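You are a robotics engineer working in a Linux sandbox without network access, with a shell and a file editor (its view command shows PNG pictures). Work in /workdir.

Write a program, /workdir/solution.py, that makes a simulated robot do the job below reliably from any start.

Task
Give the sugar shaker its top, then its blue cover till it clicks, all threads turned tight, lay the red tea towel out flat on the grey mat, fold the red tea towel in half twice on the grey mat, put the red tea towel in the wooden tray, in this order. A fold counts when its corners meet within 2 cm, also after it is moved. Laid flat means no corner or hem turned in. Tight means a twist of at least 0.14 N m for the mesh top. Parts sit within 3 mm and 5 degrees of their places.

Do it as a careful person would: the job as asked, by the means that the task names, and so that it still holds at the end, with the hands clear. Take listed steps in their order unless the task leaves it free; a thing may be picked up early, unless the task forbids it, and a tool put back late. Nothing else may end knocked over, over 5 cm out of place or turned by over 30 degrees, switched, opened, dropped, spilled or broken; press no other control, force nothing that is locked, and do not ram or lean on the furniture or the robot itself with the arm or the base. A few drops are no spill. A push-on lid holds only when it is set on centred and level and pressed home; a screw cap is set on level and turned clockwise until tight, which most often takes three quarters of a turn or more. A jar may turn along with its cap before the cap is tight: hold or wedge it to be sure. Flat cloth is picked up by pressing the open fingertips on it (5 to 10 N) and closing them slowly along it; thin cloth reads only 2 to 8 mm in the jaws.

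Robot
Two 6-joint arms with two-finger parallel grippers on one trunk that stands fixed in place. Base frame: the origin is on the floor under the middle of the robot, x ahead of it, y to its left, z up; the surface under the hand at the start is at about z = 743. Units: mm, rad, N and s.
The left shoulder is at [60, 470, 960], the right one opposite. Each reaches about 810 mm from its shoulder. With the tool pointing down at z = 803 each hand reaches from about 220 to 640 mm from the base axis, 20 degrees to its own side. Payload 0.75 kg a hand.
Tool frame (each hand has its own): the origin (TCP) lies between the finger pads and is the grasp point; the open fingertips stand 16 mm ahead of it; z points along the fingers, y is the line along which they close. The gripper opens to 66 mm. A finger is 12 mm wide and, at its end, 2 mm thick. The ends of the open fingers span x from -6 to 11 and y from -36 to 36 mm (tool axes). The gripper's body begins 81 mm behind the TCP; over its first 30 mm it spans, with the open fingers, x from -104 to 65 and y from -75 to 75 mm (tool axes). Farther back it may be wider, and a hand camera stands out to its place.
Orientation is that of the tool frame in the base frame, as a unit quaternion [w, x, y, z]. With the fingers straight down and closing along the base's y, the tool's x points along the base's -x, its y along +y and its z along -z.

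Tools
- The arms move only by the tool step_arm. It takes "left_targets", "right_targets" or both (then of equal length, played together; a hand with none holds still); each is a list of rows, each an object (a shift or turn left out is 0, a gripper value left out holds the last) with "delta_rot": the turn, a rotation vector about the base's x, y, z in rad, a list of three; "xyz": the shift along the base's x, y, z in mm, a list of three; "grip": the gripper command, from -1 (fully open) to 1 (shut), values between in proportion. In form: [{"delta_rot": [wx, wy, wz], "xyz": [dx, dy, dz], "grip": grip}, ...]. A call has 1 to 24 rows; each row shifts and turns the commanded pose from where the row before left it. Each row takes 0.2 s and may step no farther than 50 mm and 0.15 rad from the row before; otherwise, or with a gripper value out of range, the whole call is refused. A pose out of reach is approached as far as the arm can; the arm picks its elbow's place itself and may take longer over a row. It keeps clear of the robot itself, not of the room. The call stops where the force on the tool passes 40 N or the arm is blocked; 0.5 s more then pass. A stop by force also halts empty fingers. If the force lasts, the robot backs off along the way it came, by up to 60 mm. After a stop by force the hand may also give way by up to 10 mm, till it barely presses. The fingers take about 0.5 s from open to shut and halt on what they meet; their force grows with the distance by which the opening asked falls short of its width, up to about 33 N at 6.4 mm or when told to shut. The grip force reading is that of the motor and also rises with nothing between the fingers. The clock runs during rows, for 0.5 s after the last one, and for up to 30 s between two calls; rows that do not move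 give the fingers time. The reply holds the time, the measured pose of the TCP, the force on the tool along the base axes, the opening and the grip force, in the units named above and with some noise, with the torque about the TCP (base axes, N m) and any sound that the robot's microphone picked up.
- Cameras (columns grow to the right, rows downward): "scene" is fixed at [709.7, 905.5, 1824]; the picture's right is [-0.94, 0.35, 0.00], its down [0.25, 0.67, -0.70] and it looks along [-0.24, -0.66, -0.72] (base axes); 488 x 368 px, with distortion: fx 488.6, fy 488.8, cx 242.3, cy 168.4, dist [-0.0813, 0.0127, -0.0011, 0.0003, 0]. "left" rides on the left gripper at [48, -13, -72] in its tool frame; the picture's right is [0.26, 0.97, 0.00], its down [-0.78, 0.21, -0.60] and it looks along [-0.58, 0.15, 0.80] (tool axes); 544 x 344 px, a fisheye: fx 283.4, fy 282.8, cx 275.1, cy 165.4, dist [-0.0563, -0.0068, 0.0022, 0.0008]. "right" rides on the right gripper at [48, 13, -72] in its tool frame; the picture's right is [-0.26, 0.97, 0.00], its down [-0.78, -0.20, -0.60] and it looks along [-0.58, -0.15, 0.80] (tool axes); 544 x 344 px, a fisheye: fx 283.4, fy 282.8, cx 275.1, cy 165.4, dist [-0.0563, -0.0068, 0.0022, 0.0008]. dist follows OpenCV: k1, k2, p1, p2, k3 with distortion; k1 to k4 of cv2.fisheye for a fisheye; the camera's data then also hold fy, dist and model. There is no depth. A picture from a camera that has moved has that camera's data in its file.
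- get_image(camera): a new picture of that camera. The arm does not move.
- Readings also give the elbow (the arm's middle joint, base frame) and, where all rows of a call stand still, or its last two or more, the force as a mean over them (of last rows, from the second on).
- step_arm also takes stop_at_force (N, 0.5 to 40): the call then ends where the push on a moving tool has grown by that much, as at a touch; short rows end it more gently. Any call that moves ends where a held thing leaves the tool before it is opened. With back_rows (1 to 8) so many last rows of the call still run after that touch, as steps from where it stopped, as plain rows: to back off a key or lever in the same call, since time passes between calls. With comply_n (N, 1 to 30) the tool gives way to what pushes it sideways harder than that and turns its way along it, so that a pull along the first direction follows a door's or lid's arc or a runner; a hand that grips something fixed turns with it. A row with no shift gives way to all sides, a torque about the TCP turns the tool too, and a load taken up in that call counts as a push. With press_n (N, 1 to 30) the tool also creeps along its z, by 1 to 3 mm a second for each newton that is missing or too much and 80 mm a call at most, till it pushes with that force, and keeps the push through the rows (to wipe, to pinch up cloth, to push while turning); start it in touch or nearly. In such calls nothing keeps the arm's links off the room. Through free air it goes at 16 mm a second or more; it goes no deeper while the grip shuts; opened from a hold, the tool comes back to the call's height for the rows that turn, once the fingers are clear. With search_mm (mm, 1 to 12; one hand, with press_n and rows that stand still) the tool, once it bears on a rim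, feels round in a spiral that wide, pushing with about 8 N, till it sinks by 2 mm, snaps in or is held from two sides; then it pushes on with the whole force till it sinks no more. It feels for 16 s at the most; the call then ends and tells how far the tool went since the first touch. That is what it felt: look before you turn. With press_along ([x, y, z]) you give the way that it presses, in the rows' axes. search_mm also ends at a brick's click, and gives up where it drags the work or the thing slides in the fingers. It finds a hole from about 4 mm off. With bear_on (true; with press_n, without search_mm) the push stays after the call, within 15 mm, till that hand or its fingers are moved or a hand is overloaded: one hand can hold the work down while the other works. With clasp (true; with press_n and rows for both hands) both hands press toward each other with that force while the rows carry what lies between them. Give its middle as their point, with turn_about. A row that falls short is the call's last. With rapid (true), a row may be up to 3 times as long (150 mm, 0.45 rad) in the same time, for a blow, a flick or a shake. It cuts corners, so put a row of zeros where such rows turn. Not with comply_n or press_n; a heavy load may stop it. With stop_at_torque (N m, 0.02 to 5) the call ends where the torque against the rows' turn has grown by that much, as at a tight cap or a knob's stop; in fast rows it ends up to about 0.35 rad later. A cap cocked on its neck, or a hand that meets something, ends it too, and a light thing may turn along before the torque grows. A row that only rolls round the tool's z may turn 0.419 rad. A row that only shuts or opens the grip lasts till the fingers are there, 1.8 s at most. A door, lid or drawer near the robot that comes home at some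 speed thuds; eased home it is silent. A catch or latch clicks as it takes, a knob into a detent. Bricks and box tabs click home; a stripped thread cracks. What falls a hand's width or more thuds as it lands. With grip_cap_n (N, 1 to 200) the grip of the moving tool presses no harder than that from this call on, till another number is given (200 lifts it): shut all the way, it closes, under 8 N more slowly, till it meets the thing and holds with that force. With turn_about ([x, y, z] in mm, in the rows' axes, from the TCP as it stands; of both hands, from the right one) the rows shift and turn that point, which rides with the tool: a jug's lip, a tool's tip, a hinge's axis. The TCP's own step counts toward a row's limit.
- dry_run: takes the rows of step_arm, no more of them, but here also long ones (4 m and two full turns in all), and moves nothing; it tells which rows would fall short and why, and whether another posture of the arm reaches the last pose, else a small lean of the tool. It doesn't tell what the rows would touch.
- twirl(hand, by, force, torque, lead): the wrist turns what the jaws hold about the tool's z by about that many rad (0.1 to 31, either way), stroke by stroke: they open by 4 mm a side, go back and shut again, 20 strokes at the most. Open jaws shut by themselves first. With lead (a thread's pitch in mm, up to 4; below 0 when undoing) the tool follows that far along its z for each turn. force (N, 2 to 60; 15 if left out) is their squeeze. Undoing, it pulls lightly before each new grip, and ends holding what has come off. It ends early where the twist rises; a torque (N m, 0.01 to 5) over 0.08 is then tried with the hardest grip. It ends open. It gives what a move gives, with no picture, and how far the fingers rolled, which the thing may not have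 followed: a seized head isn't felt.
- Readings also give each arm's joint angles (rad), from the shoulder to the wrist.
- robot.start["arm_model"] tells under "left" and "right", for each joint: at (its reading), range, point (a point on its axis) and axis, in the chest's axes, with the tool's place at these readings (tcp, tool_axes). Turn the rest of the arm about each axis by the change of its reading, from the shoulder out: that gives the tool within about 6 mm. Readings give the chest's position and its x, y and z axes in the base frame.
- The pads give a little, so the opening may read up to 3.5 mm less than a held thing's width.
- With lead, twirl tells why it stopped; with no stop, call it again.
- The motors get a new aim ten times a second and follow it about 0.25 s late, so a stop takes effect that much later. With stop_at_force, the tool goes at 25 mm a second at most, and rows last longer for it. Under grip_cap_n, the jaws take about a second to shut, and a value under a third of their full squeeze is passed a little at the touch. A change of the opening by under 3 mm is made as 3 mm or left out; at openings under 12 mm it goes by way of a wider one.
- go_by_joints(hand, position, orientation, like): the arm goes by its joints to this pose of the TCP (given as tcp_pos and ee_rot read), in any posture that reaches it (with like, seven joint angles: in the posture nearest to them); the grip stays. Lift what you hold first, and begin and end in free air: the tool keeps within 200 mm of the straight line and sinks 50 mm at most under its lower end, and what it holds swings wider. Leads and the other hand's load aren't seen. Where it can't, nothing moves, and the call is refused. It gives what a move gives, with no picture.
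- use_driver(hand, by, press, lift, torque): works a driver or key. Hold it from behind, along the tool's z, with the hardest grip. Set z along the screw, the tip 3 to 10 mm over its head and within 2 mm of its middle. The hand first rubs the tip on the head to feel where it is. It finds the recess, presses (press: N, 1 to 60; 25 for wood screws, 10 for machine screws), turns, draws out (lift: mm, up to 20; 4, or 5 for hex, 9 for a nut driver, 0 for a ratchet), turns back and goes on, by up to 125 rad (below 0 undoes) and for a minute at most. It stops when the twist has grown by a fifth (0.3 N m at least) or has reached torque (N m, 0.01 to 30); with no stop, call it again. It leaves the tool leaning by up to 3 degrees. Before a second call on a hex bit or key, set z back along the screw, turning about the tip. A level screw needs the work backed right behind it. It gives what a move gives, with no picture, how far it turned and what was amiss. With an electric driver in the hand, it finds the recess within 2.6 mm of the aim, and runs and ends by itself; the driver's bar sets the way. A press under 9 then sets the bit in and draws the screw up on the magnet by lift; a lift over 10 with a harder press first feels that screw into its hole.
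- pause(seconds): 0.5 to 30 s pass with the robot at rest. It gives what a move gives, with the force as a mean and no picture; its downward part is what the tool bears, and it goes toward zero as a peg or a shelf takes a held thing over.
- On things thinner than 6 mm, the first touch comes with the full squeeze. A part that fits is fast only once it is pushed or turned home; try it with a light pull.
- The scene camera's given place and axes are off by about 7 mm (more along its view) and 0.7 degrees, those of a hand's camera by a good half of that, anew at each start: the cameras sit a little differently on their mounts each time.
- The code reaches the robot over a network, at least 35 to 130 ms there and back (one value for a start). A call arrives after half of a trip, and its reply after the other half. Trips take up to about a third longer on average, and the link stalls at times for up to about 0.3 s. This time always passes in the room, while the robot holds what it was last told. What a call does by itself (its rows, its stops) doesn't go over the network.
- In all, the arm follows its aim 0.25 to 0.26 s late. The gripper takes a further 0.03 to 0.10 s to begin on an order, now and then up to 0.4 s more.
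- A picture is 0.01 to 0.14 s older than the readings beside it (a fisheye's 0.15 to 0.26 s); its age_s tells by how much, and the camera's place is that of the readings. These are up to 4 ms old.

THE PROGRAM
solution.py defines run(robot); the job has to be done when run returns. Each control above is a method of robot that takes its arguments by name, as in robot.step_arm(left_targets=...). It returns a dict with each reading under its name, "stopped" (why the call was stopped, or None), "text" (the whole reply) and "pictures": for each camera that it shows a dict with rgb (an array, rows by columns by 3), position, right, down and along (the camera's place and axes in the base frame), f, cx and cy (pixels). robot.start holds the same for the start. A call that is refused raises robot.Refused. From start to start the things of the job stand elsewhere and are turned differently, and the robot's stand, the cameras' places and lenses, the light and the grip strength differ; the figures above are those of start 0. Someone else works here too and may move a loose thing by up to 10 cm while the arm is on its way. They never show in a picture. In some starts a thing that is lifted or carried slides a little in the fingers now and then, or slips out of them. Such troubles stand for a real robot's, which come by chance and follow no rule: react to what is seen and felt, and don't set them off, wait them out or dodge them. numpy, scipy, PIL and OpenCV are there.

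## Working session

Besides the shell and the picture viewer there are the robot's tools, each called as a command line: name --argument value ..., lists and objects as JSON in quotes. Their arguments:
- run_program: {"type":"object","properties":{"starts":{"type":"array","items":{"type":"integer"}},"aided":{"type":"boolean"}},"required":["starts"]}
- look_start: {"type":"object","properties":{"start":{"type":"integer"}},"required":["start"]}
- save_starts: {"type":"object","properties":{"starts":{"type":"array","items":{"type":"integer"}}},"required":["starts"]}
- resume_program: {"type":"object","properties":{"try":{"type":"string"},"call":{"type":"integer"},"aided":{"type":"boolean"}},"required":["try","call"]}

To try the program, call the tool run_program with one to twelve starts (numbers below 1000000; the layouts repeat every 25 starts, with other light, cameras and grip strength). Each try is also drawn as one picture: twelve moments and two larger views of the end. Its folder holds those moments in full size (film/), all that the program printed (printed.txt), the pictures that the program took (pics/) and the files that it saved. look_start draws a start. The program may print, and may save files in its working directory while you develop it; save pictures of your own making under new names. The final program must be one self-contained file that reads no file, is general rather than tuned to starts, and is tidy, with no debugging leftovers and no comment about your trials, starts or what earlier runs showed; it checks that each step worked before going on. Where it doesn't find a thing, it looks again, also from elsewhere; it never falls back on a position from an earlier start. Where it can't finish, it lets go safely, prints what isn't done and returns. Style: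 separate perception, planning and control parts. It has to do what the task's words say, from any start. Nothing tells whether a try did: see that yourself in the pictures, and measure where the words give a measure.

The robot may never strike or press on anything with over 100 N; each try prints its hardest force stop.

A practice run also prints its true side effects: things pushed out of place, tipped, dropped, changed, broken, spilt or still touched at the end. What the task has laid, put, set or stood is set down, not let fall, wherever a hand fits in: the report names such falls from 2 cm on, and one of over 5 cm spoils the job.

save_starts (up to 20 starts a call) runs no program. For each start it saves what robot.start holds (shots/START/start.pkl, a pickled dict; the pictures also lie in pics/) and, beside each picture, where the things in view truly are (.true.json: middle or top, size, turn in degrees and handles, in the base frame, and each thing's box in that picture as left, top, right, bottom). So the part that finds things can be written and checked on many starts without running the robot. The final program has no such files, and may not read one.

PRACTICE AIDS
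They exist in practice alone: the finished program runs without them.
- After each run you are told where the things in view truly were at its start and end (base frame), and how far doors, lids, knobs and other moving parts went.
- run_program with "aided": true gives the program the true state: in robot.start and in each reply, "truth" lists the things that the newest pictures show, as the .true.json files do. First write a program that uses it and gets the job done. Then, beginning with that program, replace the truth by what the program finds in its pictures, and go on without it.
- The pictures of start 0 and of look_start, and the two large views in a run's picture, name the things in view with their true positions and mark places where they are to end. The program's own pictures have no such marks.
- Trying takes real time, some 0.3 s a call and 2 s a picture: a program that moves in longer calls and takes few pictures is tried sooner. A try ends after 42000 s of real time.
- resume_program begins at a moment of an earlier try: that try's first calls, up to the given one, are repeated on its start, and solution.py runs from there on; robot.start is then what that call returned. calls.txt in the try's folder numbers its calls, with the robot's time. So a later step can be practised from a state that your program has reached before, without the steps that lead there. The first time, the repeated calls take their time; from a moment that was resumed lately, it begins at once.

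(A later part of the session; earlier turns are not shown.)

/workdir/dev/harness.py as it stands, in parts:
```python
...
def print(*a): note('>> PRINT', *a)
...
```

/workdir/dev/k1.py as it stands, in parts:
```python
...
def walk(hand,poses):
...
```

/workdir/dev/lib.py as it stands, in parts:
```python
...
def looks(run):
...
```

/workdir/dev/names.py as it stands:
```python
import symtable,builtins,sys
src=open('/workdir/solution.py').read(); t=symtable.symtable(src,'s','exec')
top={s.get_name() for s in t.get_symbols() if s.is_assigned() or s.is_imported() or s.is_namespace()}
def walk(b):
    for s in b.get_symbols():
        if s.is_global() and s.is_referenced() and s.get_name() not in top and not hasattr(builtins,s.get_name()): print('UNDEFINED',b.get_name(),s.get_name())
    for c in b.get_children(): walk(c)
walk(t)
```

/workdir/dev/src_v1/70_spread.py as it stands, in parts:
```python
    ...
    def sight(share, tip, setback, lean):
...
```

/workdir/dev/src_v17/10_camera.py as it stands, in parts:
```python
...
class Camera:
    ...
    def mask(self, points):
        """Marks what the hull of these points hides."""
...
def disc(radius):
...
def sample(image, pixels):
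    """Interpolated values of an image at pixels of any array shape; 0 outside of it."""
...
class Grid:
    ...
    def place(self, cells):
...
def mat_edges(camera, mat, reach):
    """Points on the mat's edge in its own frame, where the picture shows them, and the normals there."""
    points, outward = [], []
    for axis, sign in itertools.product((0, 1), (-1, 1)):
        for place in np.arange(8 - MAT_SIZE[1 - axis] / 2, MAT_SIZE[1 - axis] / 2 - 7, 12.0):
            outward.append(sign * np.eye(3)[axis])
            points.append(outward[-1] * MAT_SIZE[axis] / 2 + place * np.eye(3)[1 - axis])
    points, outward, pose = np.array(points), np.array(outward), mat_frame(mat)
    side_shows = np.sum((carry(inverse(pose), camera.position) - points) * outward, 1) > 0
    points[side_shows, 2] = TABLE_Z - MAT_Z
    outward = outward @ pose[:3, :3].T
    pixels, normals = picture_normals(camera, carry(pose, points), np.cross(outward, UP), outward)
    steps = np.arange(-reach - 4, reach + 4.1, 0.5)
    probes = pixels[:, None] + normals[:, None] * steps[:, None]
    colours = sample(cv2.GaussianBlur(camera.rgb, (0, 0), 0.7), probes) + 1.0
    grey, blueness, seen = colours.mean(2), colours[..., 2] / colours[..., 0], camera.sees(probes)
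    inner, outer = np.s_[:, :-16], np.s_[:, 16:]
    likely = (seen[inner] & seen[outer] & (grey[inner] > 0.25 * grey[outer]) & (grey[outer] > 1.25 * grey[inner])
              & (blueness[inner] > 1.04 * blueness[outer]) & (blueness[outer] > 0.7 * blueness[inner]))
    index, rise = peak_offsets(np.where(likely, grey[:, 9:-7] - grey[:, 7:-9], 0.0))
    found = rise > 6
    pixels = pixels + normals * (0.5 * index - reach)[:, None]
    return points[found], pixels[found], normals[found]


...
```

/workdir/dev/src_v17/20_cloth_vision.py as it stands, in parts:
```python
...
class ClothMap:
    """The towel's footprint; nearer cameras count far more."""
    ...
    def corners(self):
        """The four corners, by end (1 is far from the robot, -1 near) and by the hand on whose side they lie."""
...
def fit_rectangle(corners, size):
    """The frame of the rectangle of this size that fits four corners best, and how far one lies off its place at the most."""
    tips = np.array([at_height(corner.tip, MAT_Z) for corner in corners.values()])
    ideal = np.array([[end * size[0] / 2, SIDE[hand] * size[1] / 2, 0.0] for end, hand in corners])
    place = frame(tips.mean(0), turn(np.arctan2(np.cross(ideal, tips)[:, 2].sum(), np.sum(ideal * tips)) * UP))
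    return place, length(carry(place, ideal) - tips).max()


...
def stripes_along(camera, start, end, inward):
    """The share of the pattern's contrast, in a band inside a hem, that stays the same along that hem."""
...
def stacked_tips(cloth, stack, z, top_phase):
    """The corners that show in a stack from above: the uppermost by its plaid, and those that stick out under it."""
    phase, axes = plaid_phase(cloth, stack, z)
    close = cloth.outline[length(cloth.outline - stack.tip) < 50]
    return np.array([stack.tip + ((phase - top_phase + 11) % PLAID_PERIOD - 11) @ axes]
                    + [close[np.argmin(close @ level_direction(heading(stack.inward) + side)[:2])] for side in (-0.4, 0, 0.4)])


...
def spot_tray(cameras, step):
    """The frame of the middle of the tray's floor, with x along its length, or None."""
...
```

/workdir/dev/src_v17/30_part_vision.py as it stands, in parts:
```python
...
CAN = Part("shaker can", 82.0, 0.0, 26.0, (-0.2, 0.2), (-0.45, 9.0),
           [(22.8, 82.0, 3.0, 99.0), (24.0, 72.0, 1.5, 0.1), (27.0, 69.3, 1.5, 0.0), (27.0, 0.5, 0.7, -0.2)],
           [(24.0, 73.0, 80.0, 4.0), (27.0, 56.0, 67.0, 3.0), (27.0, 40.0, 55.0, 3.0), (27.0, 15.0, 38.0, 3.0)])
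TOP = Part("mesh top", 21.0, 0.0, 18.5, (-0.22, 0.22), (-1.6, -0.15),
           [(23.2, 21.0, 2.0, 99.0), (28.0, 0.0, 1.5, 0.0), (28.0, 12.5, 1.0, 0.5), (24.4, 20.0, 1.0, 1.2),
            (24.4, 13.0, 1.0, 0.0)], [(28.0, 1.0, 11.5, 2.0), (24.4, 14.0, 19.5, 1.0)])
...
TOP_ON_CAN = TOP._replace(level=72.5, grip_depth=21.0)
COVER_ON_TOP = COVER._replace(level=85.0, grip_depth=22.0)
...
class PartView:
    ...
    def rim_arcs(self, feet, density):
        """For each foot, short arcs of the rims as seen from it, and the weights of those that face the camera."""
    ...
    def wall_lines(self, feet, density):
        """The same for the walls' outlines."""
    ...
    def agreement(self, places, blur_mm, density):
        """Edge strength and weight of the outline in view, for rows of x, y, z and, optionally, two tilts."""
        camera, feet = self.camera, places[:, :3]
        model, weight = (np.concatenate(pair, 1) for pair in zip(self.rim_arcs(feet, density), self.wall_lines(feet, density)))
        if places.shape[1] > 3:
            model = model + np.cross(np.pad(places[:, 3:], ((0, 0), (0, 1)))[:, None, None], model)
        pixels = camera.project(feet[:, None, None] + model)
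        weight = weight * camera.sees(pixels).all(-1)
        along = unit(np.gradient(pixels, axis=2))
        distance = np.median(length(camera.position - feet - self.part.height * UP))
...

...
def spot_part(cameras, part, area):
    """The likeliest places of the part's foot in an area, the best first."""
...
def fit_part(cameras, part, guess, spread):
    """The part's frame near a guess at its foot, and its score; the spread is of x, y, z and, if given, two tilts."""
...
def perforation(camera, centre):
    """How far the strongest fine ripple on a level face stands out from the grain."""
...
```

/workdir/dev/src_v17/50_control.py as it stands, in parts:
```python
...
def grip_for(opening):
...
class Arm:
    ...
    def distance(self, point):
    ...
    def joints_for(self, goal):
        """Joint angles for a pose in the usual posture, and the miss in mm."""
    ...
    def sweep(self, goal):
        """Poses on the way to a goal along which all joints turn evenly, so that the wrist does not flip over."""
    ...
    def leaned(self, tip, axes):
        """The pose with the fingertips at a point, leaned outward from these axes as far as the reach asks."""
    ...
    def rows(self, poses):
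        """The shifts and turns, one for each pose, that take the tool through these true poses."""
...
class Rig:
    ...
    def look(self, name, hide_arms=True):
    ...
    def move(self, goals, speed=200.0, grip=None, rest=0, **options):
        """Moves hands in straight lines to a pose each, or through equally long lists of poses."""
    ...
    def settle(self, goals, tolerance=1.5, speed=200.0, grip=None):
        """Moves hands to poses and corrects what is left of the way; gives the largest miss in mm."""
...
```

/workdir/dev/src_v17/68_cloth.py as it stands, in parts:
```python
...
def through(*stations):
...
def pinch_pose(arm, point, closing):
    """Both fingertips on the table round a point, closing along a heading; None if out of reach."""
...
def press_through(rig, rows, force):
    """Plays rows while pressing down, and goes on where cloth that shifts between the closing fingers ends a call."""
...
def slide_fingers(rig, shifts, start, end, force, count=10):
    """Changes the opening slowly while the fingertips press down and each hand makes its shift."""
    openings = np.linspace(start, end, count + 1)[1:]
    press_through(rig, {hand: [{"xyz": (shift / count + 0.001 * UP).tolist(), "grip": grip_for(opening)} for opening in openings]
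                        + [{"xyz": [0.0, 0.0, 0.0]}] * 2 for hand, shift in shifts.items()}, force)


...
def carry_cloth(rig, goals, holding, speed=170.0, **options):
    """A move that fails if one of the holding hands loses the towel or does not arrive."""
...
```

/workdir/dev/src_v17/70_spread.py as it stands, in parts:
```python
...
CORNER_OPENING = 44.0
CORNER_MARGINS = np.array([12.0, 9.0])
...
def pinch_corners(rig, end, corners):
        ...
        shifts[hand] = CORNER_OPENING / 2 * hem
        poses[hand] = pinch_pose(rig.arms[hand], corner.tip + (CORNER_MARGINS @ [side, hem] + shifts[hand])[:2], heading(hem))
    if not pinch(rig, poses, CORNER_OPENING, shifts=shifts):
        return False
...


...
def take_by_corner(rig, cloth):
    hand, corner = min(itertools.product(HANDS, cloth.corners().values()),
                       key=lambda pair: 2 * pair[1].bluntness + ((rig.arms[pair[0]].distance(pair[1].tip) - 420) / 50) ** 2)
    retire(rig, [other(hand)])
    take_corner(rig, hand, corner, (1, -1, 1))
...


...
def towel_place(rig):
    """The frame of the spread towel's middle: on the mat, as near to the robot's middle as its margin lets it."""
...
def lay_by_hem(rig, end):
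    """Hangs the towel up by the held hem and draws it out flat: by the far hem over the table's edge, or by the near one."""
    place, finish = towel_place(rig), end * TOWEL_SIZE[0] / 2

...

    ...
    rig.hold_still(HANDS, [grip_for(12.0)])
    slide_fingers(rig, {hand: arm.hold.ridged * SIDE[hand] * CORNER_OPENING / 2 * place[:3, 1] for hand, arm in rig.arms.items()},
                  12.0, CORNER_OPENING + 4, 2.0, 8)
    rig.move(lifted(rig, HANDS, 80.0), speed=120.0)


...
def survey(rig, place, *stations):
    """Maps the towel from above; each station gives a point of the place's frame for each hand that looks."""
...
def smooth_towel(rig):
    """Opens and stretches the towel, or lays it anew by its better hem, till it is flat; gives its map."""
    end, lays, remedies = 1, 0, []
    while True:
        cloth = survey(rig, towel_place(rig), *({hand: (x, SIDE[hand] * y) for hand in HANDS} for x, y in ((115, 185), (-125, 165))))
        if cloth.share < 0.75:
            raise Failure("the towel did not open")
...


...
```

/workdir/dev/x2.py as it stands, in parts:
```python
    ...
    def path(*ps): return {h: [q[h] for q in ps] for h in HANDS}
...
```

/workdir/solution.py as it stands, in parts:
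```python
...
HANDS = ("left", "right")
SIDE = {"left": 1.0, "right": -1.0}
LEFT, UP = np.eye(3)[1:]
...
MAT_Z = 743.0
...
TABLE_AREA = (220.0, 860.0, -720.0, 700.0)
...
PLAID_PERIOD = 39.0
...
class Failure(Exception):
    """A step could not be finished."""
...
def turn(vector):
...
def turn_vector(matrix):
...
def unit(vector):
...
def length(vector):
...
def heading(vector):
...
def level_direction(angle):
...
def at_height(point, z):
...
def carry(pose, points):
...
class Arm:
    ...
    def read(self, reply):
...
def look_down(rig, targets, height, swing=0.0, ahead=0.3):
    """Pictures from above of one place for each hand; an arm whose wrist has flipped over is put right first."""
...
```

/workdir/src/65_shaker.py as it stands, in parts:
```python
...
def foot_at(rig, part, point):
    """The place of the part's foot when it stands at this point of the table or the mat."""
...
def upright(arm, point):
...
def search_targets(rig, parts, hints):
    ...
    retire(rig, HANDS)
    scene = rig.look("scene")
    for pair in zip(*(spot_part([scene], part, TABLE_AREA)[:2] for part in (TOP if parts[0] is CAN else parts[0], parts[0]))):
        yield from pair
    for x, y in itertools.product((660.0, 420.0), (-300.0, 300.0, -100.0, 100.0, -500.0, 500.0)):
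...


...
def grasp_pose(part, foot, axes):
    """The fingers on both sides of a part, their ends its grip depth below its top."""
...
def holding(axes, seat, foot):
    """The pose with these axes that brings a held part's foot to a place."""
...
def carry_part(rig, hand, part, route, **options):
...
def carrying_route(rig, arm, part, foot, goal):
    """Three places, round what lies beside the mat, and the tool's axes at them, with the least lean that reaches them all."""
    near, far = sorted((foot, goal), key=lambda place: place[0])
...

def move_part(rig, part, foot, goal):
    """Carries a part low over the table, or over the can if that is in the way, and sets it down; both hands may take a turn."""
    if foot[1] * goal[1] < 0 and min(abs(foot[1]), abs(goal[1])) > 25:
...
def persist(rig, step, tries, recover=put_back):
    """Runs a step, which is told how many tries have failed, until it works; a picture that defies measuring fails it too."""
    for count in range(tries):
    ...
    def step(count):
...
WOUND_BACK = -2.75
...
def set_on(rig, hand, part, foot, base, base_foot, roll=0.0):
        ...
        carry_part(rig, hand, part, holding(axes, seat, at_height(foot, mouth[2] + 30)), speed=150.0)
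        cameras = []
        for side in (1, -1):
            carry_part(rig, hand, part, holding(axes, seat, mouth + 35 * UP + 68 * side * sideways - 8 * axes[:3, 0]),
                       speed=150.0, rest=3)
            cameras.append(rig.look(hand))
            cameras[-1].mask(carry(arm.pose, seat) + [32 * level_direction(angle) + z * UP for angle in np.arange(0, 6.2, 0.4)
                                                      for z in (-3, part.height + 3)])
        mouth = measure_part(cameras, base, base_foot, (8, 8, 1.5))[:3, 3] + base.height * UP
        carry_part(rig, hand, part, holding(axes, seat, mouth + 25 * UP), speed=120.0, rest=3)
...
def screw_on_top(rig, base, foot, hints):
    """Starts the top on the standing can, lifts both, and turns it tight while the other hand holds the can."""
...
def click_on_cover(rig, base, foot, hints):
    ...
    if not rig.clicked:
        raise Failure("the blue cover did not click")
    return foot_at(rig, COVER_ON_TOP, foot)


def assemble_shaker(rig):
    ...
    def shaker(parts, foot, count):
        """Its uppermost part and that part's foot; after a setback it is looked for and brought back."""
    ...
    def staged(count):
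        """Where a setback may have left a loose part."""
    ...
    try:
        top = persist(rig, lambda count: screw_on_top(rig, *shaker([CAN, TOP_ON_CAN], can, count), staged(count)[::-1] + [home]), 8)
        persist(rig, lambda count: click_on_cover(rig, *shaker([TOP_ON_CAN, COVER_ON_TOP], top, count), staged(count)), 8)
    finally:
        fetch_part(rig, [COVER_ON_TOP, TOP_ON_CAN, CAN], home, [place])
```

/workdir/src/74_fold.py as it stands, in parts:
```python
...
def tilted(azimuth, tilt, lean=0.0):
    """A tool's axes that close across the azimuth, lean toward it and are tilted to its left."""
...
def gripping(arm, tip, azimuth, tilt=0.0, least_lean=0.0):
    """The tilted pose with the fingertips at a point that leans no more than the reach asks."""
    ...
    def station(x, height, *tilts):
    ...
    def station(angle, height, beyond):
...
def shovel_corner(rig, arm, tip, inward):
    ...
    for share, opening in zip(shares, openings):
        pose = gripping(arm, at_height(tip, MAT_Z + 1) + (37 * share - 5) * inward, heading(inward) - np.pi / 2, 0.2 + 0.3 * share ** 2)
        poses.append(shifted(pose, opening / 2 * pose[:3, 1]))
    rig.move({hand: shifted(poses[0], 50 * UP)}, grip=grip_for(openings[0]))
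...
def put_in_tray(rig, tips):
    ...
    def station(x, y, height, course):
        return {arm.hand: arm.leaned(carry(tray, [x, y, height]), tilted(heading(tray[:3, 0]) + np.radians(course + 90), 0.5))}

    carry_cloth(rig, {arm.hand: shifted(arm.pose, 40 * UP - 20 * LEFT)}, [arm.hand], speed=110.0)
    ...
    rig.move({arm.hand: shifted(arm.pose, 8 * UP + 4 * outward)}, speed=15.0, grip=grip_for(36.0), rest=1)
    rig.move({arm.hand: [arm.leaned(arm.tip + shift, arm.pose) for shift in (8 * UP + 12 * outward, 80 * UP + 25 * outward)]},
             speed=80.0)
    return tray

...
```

```bash
cd /workdir; awk 'length>120 && length<=124 {print FILENAME":"FNR": "$0}' src/*.py; python3 - <<'E'
import re,ast
src=open('/workdir/solution.py').read(); t=ast.parse(src)
names=[]
for n in ast.walk(t):
    if isinstance(n,(ast.FunctionDef,ast.ClassDef)): names.append(n.name)
for n in t.body:
    if isinstance(n,ast.Assign):
        for x in ast.walk(n.targets[0]):
            if isinstance(x,ast.Name): names.append(x.id)
print([n for n in set(names) if len(re.findall(r'\b'+n+r'\b',src))<2])
E
```

```text
src/10_camera.py:209:     grey = sample(cv2.GaussianBlur(camera.rgb.mean(2), (0, 0), 0.7), pixels[:, None] + normals[:, None] * steps[:, None])
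src/20_cloth_vision.py:116:     """How far a crossing of the plaid's stripes lies from a corner's tip along both hems, and the stripes' directions."""
src/20_cloth_vision.py:226:         covered = cv2.morphologyEx(cv2.morphologyEx(red_cloth, cv2.MORPH_OPEN, disc(1)), cv2.MORPH_CLOSE, disc(13 / step))
src/30_part_vision.py:68:         angles = np.arctan2(sight[..., 1], sight[..., 0]) + np.arccos(np.minimum(share, 1)) * np.resize([1, -1], len(walls))
src/30_part_vision.py:140:     spectrum = np.abs(np.fft.fft2((shade - cv2.GaussianBlur(shade, (0, 0), 2)) * np.outer(np.hanning(64), np.hanning(64))))
src/50_control.py:75:         return [self.chain.pose(joints) for joints in np.linspace(self.joints, self.joints_for(goal)[0], 9)[1:-1]] + [goal]
src/50_control.py:208:                 rows[hand] += [{"xyz": (step[:3] / pieces).tolist(), "delta_rot": (step[3:] / pieces).tolist()}] * pieces
src/65_shaker.py:209:     carry_part(rig, keeper.hand, part, keeper.sweep(holding(upright(keeper, place), seat, place + 160 * UP)), speed=150.0)
src/65_shaker.py:371:     rig.settle({hand: grasp_pose(TOP, foot, upright(arm, foot)[:3, :3] @ turn(WOUND_BACK * UP))}, tolerance=2.0, speed=50.0)
src/65_shaker.py:470:         persist(rig, lambda count: click_on_cover(rig, *shaker([TOP_ON_CAN, COVER_ON_TOP], top, count), staged(count)), 8)
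src/68_cloth.py:36:     return pinch_pose(arm, cloth.centre + offsets[np.argmin(length(offsets) + 5 * np.clip(12 - depth, 0, None))], closing)
src/68_cloth.py:64:     """Presses the open fingertips on the cloth and closes them slowly along it; lets go again unless all hands hold it."""
src/70_spread.py:34:     """A hand that holds the towel up, rolled as far as the wrist goes so that a corner caught from below hangs unbent."""
src/70_spread.py:146:         corner = ClothMap(look_down(rig, {hand: corner.tip + 30 * corner.inward}, 200.0)).corner(corner.tip, corner.inward)
src/70_spread.py:162:                        key=lambda pair: 2 * pair[1].bluntness + ((rig.arms[pair[0]].distance(pair[1].tip) - 420) / 50) ** 2)
src/70_spread.py:196:     carry_cloth(rig, through(station(570.0, 235.0), station(x + 60, 40.0), station(x, 14.0)), HANDS, speed=140.0, rest=2)
src/70_spread.py:213:         scores[hand] = stripes_along(camera, held + 0.28 * hem, held + 0.68 * hem, -SIDE[hand] * unit([-hem[1], hem[0]]))
src/70_spread.py:271:     carry_cloth(rig, through(*[station(*point) for point in route + [(finish - 30 * end, 35.0), (finish, 12.0)]]), HANDS,
src/74_fold.py:18: # The first fold, as legs of places ahead of the towel's middle, heights, and tilts of the left and the right hand; the hems
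src/74_fold.py:171:     rows = [{"xyz": (after - before)[:3, 3].tolist(), "delta_rot": turn_vector(after[:3, :3] @ before[:3, :3].T).tolist(),
src/74_fold.py:208:     """Takes the towel from wherever it lies to the tray; each setback narrows the margin that is asked for on the mat."""
[]
```

```bash
cd /workdir; cp -r src dev/src_v18; python3 - <<'E'
import sys
sys.path.insert(0,'dev'); from ed import sub
f='src/10_camera.py'
sub(f,"""    grey = sample(cv2.GaussianBlur(camera.rgb.mean(2), (0, 0), 0.7), pixels[:, None] + normals[:, None] * steps[:, None])
""","""    probes = pixels[:, None] + normals[:, None] * steps[:, None]
    grey = sample(cv2.GaussianBlur(camera.rgb.mean(2), (0, 0), 0.7), probes)
""")
f='src/20_cloth_vision.py'
sub(f,"The frame of the rectangle of this size that fits four corners best, and how far one lies off its place at the most.","The frame of the rectangle of this size that fits four corners best, and the largest miss of a corner.")
sub(f,"How far a crossing of the plaid's stripes lies from a corner's tip along both hems, and the stripes' directions.","How far a crossing of the plaid's stripes lies from a corner's tip along both hems, and their directions.")
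sub(f,"""    return np.array([stack.tip + ((phase - top_phase + 11) % PLAID_PERIOD - 11) @ axes]
                    + [close[np.argmin(close @ level_direction(heading(stack.inward) + side)[:2])] for side in (-0.4, 0, 0.4)])
""","""    directions = [level_direction(heading(stack.inward) + side)[:2] for side in (-0.4, 0, 0.4)]
    return np.array([stack.tip + ((phase - top_phase + 11) % PLAID_PERIOD - 11) @ axes]
                    + [close[np.argmin(close @ direction)] for direction in directions])
""")
sub(f,"""        covered = cv2.morphologyEx(cv2.morphologyEx(red_cloth, cv2.MORPH_OPEN, disc(1)), cv2.MORPH_CLOSE, disc(13 / step))
""","""        red_cloth = cv2.morphologyEx(red_cloth, cv2.MORPH_OPEN, disc(1))
        covered = cv2.morphologyEx(red_cloth, cv2.MORPH_CLOSE, disc(13 / step))
""")
f='src/30_part_vision.py'
sub(f,"""        angles = np.arctan2(sight[..., 1], sight[..., 0]) + np.arccos(np.minimum(share, 1)) * np.resize([1, -1], len(walls))
""","""        sides = np.resize([1, -1], len(walls))
        angles = np.arctan2(sight[..., 1], sight[..., 0]) + np.arccos(np.minimum(share, 1)) * sides
""")
sub(f,"""        model, weight = (np.concatenate(pair, 1) for pair in zip(self.rim_arcs(feet, density), self.wall_lines(feet, density)))
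""","""        pieces = zip(self.rim_arcs(feet, density), self.wall_lines(feet, density))
        model, weight = (np.concatenate(pair, 1) for pair in pieces)
""")
sub(f,"""    spectrum = np.abs(np.fft.fft2((shade - cv2.GaussianBlur(shade, (0, 0), 2)) * np.outer(np.hanning(64), np.hanning(64))))
""","""    window = np.outer(np.hanning(64), np.hanning(64))
    spectrum = np.abs(np.fft.fft2((shade - cv2.GaussianBlur(shade, (0, 0), 2)) * window))
""")
f='src/50_control.py'
sub(f,"""        return [self.chain.pose(joints) for joints in np.linspace(self.joints, self.joints_for(goal)[0], 9)[1:-1]] + [goal]
""","""        way = np.linspace(self.joints, self.joints_for(goal)[0], 9)
        return [self.chain.pose(joints) for joints in way[1:-1]] + [goal]
""")
sub(f,"""                rows[hand] += [{"xyz": (step[:3] / pieces).tolist(), "delta_rot": (step[3:] / pieces).tolist()}] * pieces
""","""                row = {"xyz": (step[:3] / pieces).tolist(), "delta_rot": (step[3:] / pieces).tolist()}
                rows[hand] += [row] * pieces
""")
f='src/65_shaker.py'
sub(f,"""    scene = rig.look("scene")
    for pair in zip(*(spot_part([scene], part, TABLE_AREA)[:2] for part in (TOP if parts[0] is CAN else parts[0], parts[0]))):
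""","""    scene, landmark = rig.look("scene"), TOP if parts[0] is CAN else parts[0]
    for pair in zip(*(spot_part([scene], part, TABLE_AREA)[:2] for part in (landmark, parts[0]))):
""")
sub(f,"Three places, round what lies beside the mat, and the tool's axes at them, with the least lean that reaches them all.","Three places, round what lies beside the mat, with the tool's axes at the least lean that reaches them all.")
sub(f,"Carries a part low over the table, or over the can if that is in the way, and sets it down; both hands may take a turn.","Carries a part low over the table, or over the can if that is in the way; both hands may take a turn.")
sub(f,"""    carry_part(rig, keeper.hand, part, keeper.sweep(holding(upright(keeper, place), seat, place + 160 * UP)), speed=150.0)
""","""    above = holding(upright(keeper, place), seat, place + 160 * UP)
    carry_part(rig, keeper.hand, part, keeper.sweep(above), speed=150.0)
""")
sub(f,"Runs a step, which is told how many tries have failed, until it works; a picture that defies measuring fails it too.","Runs a step, which is told how many tries have failed, until it works; an unusable picture fails it too.")
sub(f,"""        cameras = []
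        for side in (1, -1):
""","""        cameras = []
        hull = [32 * level_direction(angle) + z * UP for angle in np.arange(0, 6.2, 0.4) for z in (-3, part.height + 3)]
        for side in (1, -1):
""")
sub(f,"""            cameras[-1].mask(carry(arm.pose, seat) + [32 * level_direction(angle) + z * UP for angle in np.arange(0, 6.2, 0.4)
                                                      for z in (-3, part.height + 3)])
""","""            cameras[-1].mask(carry(arm.pose, seat) + hull)
""")
sub(f,"""    rig.settle({hand: grasp_pose(TOP, foot, upright(arm, foot)[:3, :3] @ turn(WOUND_BACK * UP))}, tolerance=2.0, speed=50.0)
""","""    axes = upright(arm, foot)[:3, :3] @ turn(WOUND_BACK * UP)
    rig.settle({hand: grasp_pose(TOP, foot, axes)}, tolerance=2.0, speed=50.0)
""")
sub(f,"""    try:
        top = persist(rig, lambda count: screw_on_top(rig, *shaker([CAN, TOP_ON_CAN], can, count), staged(count)[::-1] + [home]), 8)
        persist(rig, lambda count: click_on_cover(rig, *shaker([TOP_ON_CAN, COVER_ON_TOP], top, count), staged(count)), 8)
""","""    def add_top(count):
        return screw_on_top(rig, *shaker([CAN, TOP_ON_CAN], can, count), staged(count)[::-1] + [home])

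    def add_cover(count):
        click_on_cover(rig, *shaker([TOP_ON_CAN, COVER_ON_TOP], top, count), staged(count))

    try:
        top = persist(rig, add_top, 8)
        persist(rig, add_cover, 8)
""")
sub(f,"""        raise Failure("the blue cover did not click")
    return foot_at(rig, COVER_ON_TOP, foot)
""","""        raise Failure("the blue cover did not click")
""")
f='src/68_cloth.py'
sub(f,"""    return pinch_pose(arm, cloth.centre + offsets[np.argmin(length(offsets) + 5 * np.clip(12 - depth, 0, None))], closing)
""","""    costs = length(offsets) + 5 * np.clip(12 - depth, 0, None)
    return pinch_pose(arm, cloth.centre + offsets[costs.argmin()], closing)
""")
sub(f,"""    openings = np.linspace(start, end, count + 1)[1:]
    press_through(rig, {hand: [{"xyz": (shift / count + 0.001 * UP).tolist(), "grip": grip_for(opening)} for opening in openings]
""","""    grips = [grip_for(opening) for opening in np.linspace(start, end, count + 1)[1:]]
    press_through(rig, {hand: [{"xyz": (shift / count + 0.001 * UP).tolist(), "grip": grip} for grip in grips]
""")
sub(f,"Presses the open fingertips on the cloth and closes them slowly along it; lets go again unless all hands hold it.","Presses the open fingertips on the cloth and closes them slowly along it; lets go unless all hands hold it.")
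f='src/70_spread.py'
sub(f,"A hand that holds the towel up, rolled as far as the wrist goes so that a corner caught from below hangs unbent.","A hand that holds the towel up, rolled as far as it goes so that a corner caught from below hangs unbent.")
sub(f,"""        poses[hand] = pinch_pose(rig.arms[hand], corner.tip + (CORNER_MARGINS @ [side, hem] + shifts[hand])[:2], heading(hem))
""","""        point = corner.tip + (CORNER_MARGINS @ [side, hem] + shifts[hand])[:2]
        poses[hand] = pinch_pose(rig.arms[hand], point, heading(hem))
""")
sub(f,"""        corner = ClothMap(look_down(rig, {hand: corner.tip + 30 * corner.inward}, 200.0)).corner(corner.tip, corner.inward)
""","""        cloth = ClothMap(look_down(rig, {hand: corner.tip + 30 * corner.inward}, 200.0))
        corner = cloth.corner(corner.tip, corner.inward)
""")
sub(f,"""    hand, corner = min(itertools.product(HANDS, cloth.corners().values()),
                       key=lambda pair: 2 * pair[1].bluntness + ((rig.arms[pair[0]].distance(pair[1].tip) - 420) / 50) ** 2)
""","""    def awkwardness(hand, corner):
        return 2 * corner.bluntness + ((rig.arms[hand].distance(corner.tip) - 420) / 50) ** 2

    hand, corner = min(itertools.product(HANDS, cloth.corners().values()), key=lambda pair: awkwardness(*pair))
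""")
sub(f,"""    carry_cloth(rig, through(station(570.0, 235.0), station(x + 60, 40.0), station(x, 14.0)), HANDS, speed=140.0, rest=2)
""","""    carry_cloth(rig, through(station(570.0, 235.0), station(x + 60, 40.0), station(x, 14.0)), HANDS,
                speed=140.0, rest=2)
""")
sub(f,"""        scores[hand] = stripes_along(camera, held + 0.28 * hem, held + 0.68 * hem, -SIDE[hand] * unit([-hem[1], hem[0]]))
""","""        inward = -SIDE[hand] * unit([-hem[1], hem[0]])
        scores[hand] = stripes_along(camera, held + 0.28 * hem, held + 0.68 * hem, inward)
""")
sub(f,"Hangs the towel up by the held hem and draws it out flat: by the far hem over the table's edge, or by the near one.","Hangs the towel up and draws it out flat: by its far hem over the table's edge, or by its near one.")
sub(f,"""    carry_cloth(rig, through(*[station(*point) for point in route + [(finish - 30 * end, 35.0), (finish, 12.0)]]), HANDS,
                speed=140.0)
""","""    route += [(finish - 30 * end, 35.0), (finish, 12.0)]
    carry_cloth(rig, through(*[station(*point) for point in route]), HANDS, speed=140.0)
""")
sub(f,"""    slide_fingers(rig, {hand: arm.hold.ridged * SIDE[hand] * CORNER_OPENING / 2 * place[:3, 1] for hand, arm in rig.arms.items()},
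                  12.0, CORNER_OPENING + 4, 2.0, 8)
""","""    shifts = {hand: arm.hold.ridged * SIDE[hand] * CORNER_OPENING / 2 * place[:3, 1] for hand, arm in rig.arms.items()}
    slide_fingers(rig, shifts, 12.0, CORNER_OPENING + 4, 2.0, 8)
""")
sub(f,"""    end, lays, remedies = 1, 0, []
    while True:
        cloth = survey(rig, towel_place(rig), *({hand: (x, SIDE[hand] * y) for hand in HANDS} for x, y in ((115, 185), (-125, 165))))
""","""    stations = [{hand: (x, SIDE[hand] * y) for hand in HANDS} for x, y in ((115, 185), (-125, 165))]
    end, lays, remedies = 1, 0, []
    while True:
        cloth = survey(rig, towel_place(rig), *stations)
""")
f='src/74_fold.py'
sub(f,"""# The first fold, as legs of places ahead of the towel's middle, heights, and tilts of the left and the right hand; the hems
# come down at a flat angle, so that they trail.""","""# The first fold, as legs of places ahead of the towel's middle, heights, and tilts of the left and the right hand;
# the hems come down at a flat angle, so that they trail.""")
sub(f,"""        pose = gripping(arm, at_height(tip, MAT_Z + 1) + (37 * share - 5) * inward, heading(inward) - np.pi / 2, 0.2 + 0.3 * share ** 2)
""","""        point = at_height(tip, MAT_Z + 1) + (37 * share - 5) * inward
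        pose = gripping(arm, point, heading(inward) - np.pi / 2, 0.2 + 0.3 * share ** 2)
""")
sub(f,"""    rows = [{"xyz": (after - before)[:3, 3].tolist(), "delta_rot": turn_vector(after[:3, :3] @ before[:3, :3].T).tolist(),
             "grip": grip_for(opening)} for before, after, opening in zip(poses, poses[1:], openings[1:])]
""","""    rows = [{"xyz": (after - before)[:3, 3].tolist(), "grip": grip_for(opening),
             "delta_rot": turn_vector(after[:3, :3] @ before[:3, :3].T).tolist()}
            for before, after, opening in zip(poses, poses[1:], openings[1:])]
""")
sub(f,"""        return {arm.hand: arm.leaned(carry(tray, [x, y, height]), tilted(heading(tray[:3, 0]) + np.radians(course + 90), 0.5))}
""","""        axes = tilted(heading(tray[:3, 0]) + np.radians(course + 90), 0.5)
        return {arm.hand: arm.leaned(carry(tray, [x, y, height]), axes)}
""")
sub(f,"""    rig.move({arm.hand: [arm.leaned(arm.tip + shift, arm.pose) for shift in (8 * UP + 12 * outward, 80 * UP + 25 * outward)]},
             speed=80.0)
""","""    way_out = [arm.leaned(arm.tip + up * UP + out * outward, arm.pose) for up, out in ((8, 12), (80, 25))]
    rig.move({arm.hand: way_out}, speed=80.0)
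""")
sub(f,"Takes the towel from wherever it lies to the tray; each setback narrows the margin that is asked for on the mat.","Takes the towel from wherever it lies to the tray; each setback narrows the margin asked for on the mat.")
E
dev/build.sh; awk 'length>120 {print FILENAME":"FNR": "length": "$0}' src/*.py; python3 - <<'E'
import re
s=open('/workdir/solution.py').read()
print([ (s[:m.start()].count('\n'), m.group().count('\n')) for m in re.finditer(r'\n+(?=# ====+\n# )',s)])
E
```

```text
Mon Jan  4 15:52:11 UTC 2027
[(37, 3), (160, 3), (288, 3), (433, 3), (645, 3), (666, 2), (853, 2), (1106, 2), (1213, 3), (1507, 3), (1693, 2), (1790, 2), (2196, 3), (2414, 3)]
```

```bash
cd /workdir; cat > dev/build.sh <<'E'
#!/bin/bash
cd /workdir
if [ -z "$1" ]; then cat src/*.py > solution.py; else cat src/[0-8]*.py dev/harness.py $(for n in "$@"; do echo dev/$n.py; done) > solution.py; fi
python3 - <<'P'
import re
s=open('/workdir/solution.py').read()
open('/workdir/solution.py','w').write(re.sub(r'\n+(?=# ====+\n# )','\n\n\n',s))
P
python3 dev/names.py && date
E
dev/build.sh; cp solution.py dev/clean_131.py; sed -n 32,42p solution.py; tail -32 solution.py; df -h /workdir | tail -1; du -sh runs
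```

```text
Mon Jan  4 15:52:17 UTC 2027
                        [24, 14, -25], [28, 26, -45], [30, 29, -70], [-10, -1, -80]], float)
HAND_BALLS = np.array([[0, 25, -5, 28], [0, -25, -5, 28], [0, 35, -45, 38], [0, -35, -45, 38], [0, 45, -95, 48],
                       [0, -45, -95, 48], [-75, 0, -105, 52], [50, 0, -85, 42], [0, 0, -150, 60]], float)


class Failure(Exception):
    """A step could not be finished."""


# ======================================================================================
# Geometry


def fold_and_store(rig, setbacks):
    """Takes the towel from wherever it lies to the tray; each setback narrows the margin asked for on the mat."""
    limits = ON_MAT._replace(gap=min(ON_MAT.gap + 0.75 * setbacks, WIDEST_GAP))
    cloth = spread_towel(rig)
    corners = cloth.corners()
    phase = plaid_phase(cloth, corners[-1, "right"], MAT_Z + 2)[0]
    fold_lengthwise(rig, corners)
    tips = inspect_packet(rig, fold_across(rig), phase, limits)
    check_tray(rig, put_in_tray(rig, tips), phase)


# ======================================================================================
# The job
# ======================================================================================

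def run(robot):
    rig = Rig(robot)
    steps = [("get ready", lambda: persist(rig, lambda count: calibrate(rig), 2)),
             ("give the sugar shaker its top and its cover", lambda: assemble_shaker(rig)),
             ("lay out and fold the red tea towel and put it in the tray",
              lambda: persist(rig, lambda count: fold_and_store(rig, count), 20, put_towel_down))]
    try:
        while steps:
            steps[0][1]()
            del steps[0]
        retire(rig, HANDS)
    except Failure as failure:
        print("Stopped:", failure)
    for name, _ in steps:
        print("Not done:", name)
/dev/vda        252G   14G   68G  17% /
11G	runs
```

```bash
cd /workdir/dev; python3 - <<'E'
from lib import *
L=looks('125_start350')
print(collections.Counter(l['tag'] for l in L))
l=[l for l in L if l['tag']=='grip_part'][1]
for l in [l for l in L if l['tag']=='grip_part'][:4]:
    for name,part in (('mesh top',TOP),):
        c=np.array(l['T'][name]['centre'],float); foot=carry(l['to_cal'],c)-[0,0,10.5]
        print(fit_part([l['cam']],part,foot,(4,4,1.5))[1], perforation(l['cam'],foot+21*UP))
print(spot_tray([l['cam'] for l in L if l['tag']=='find_tray'][1:3],3.0))
E
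diff -r src_v18 ../src | grep '^[<>]' | wc -l; timeout 100 python3 insp.py
```

```text
Counter({'find_part': 12, 'survey': 12, 'sightings': 10, 'grip_part': 7, 'seat_in_hand': 7, 'close_on_part': 6, 'truth': 5, 'find_tray': 5, 'set_on': 4, 'search_targets': 2, 'lift_towel': 2, 'take_upper_flap': 2, 'inspect_packet': 2, 'screwing_stroke': 1, 'screw_on_top': 1, 'click_on_cover': 1, 'find_towel': 1, 'take_corner': 1, 'strip': 1, 'pin_end': 1, 'pin': 1, 'shovel': 1})
0.6241749473444704 18.597257593028644
0.6025803608652575 56.39518265182693
0.6385113397783917 51.12810950649199
0.0 7.489437578017398e-07
[[   1.     -0.07    0.    400.  ]
 [   0.07    1.      0.   -456.  ]
 [   0.      0.      1.    745.  ]
 [   0.      0.      0.      1.  ]]
122
x a corner of the towel is not where it was expected
```

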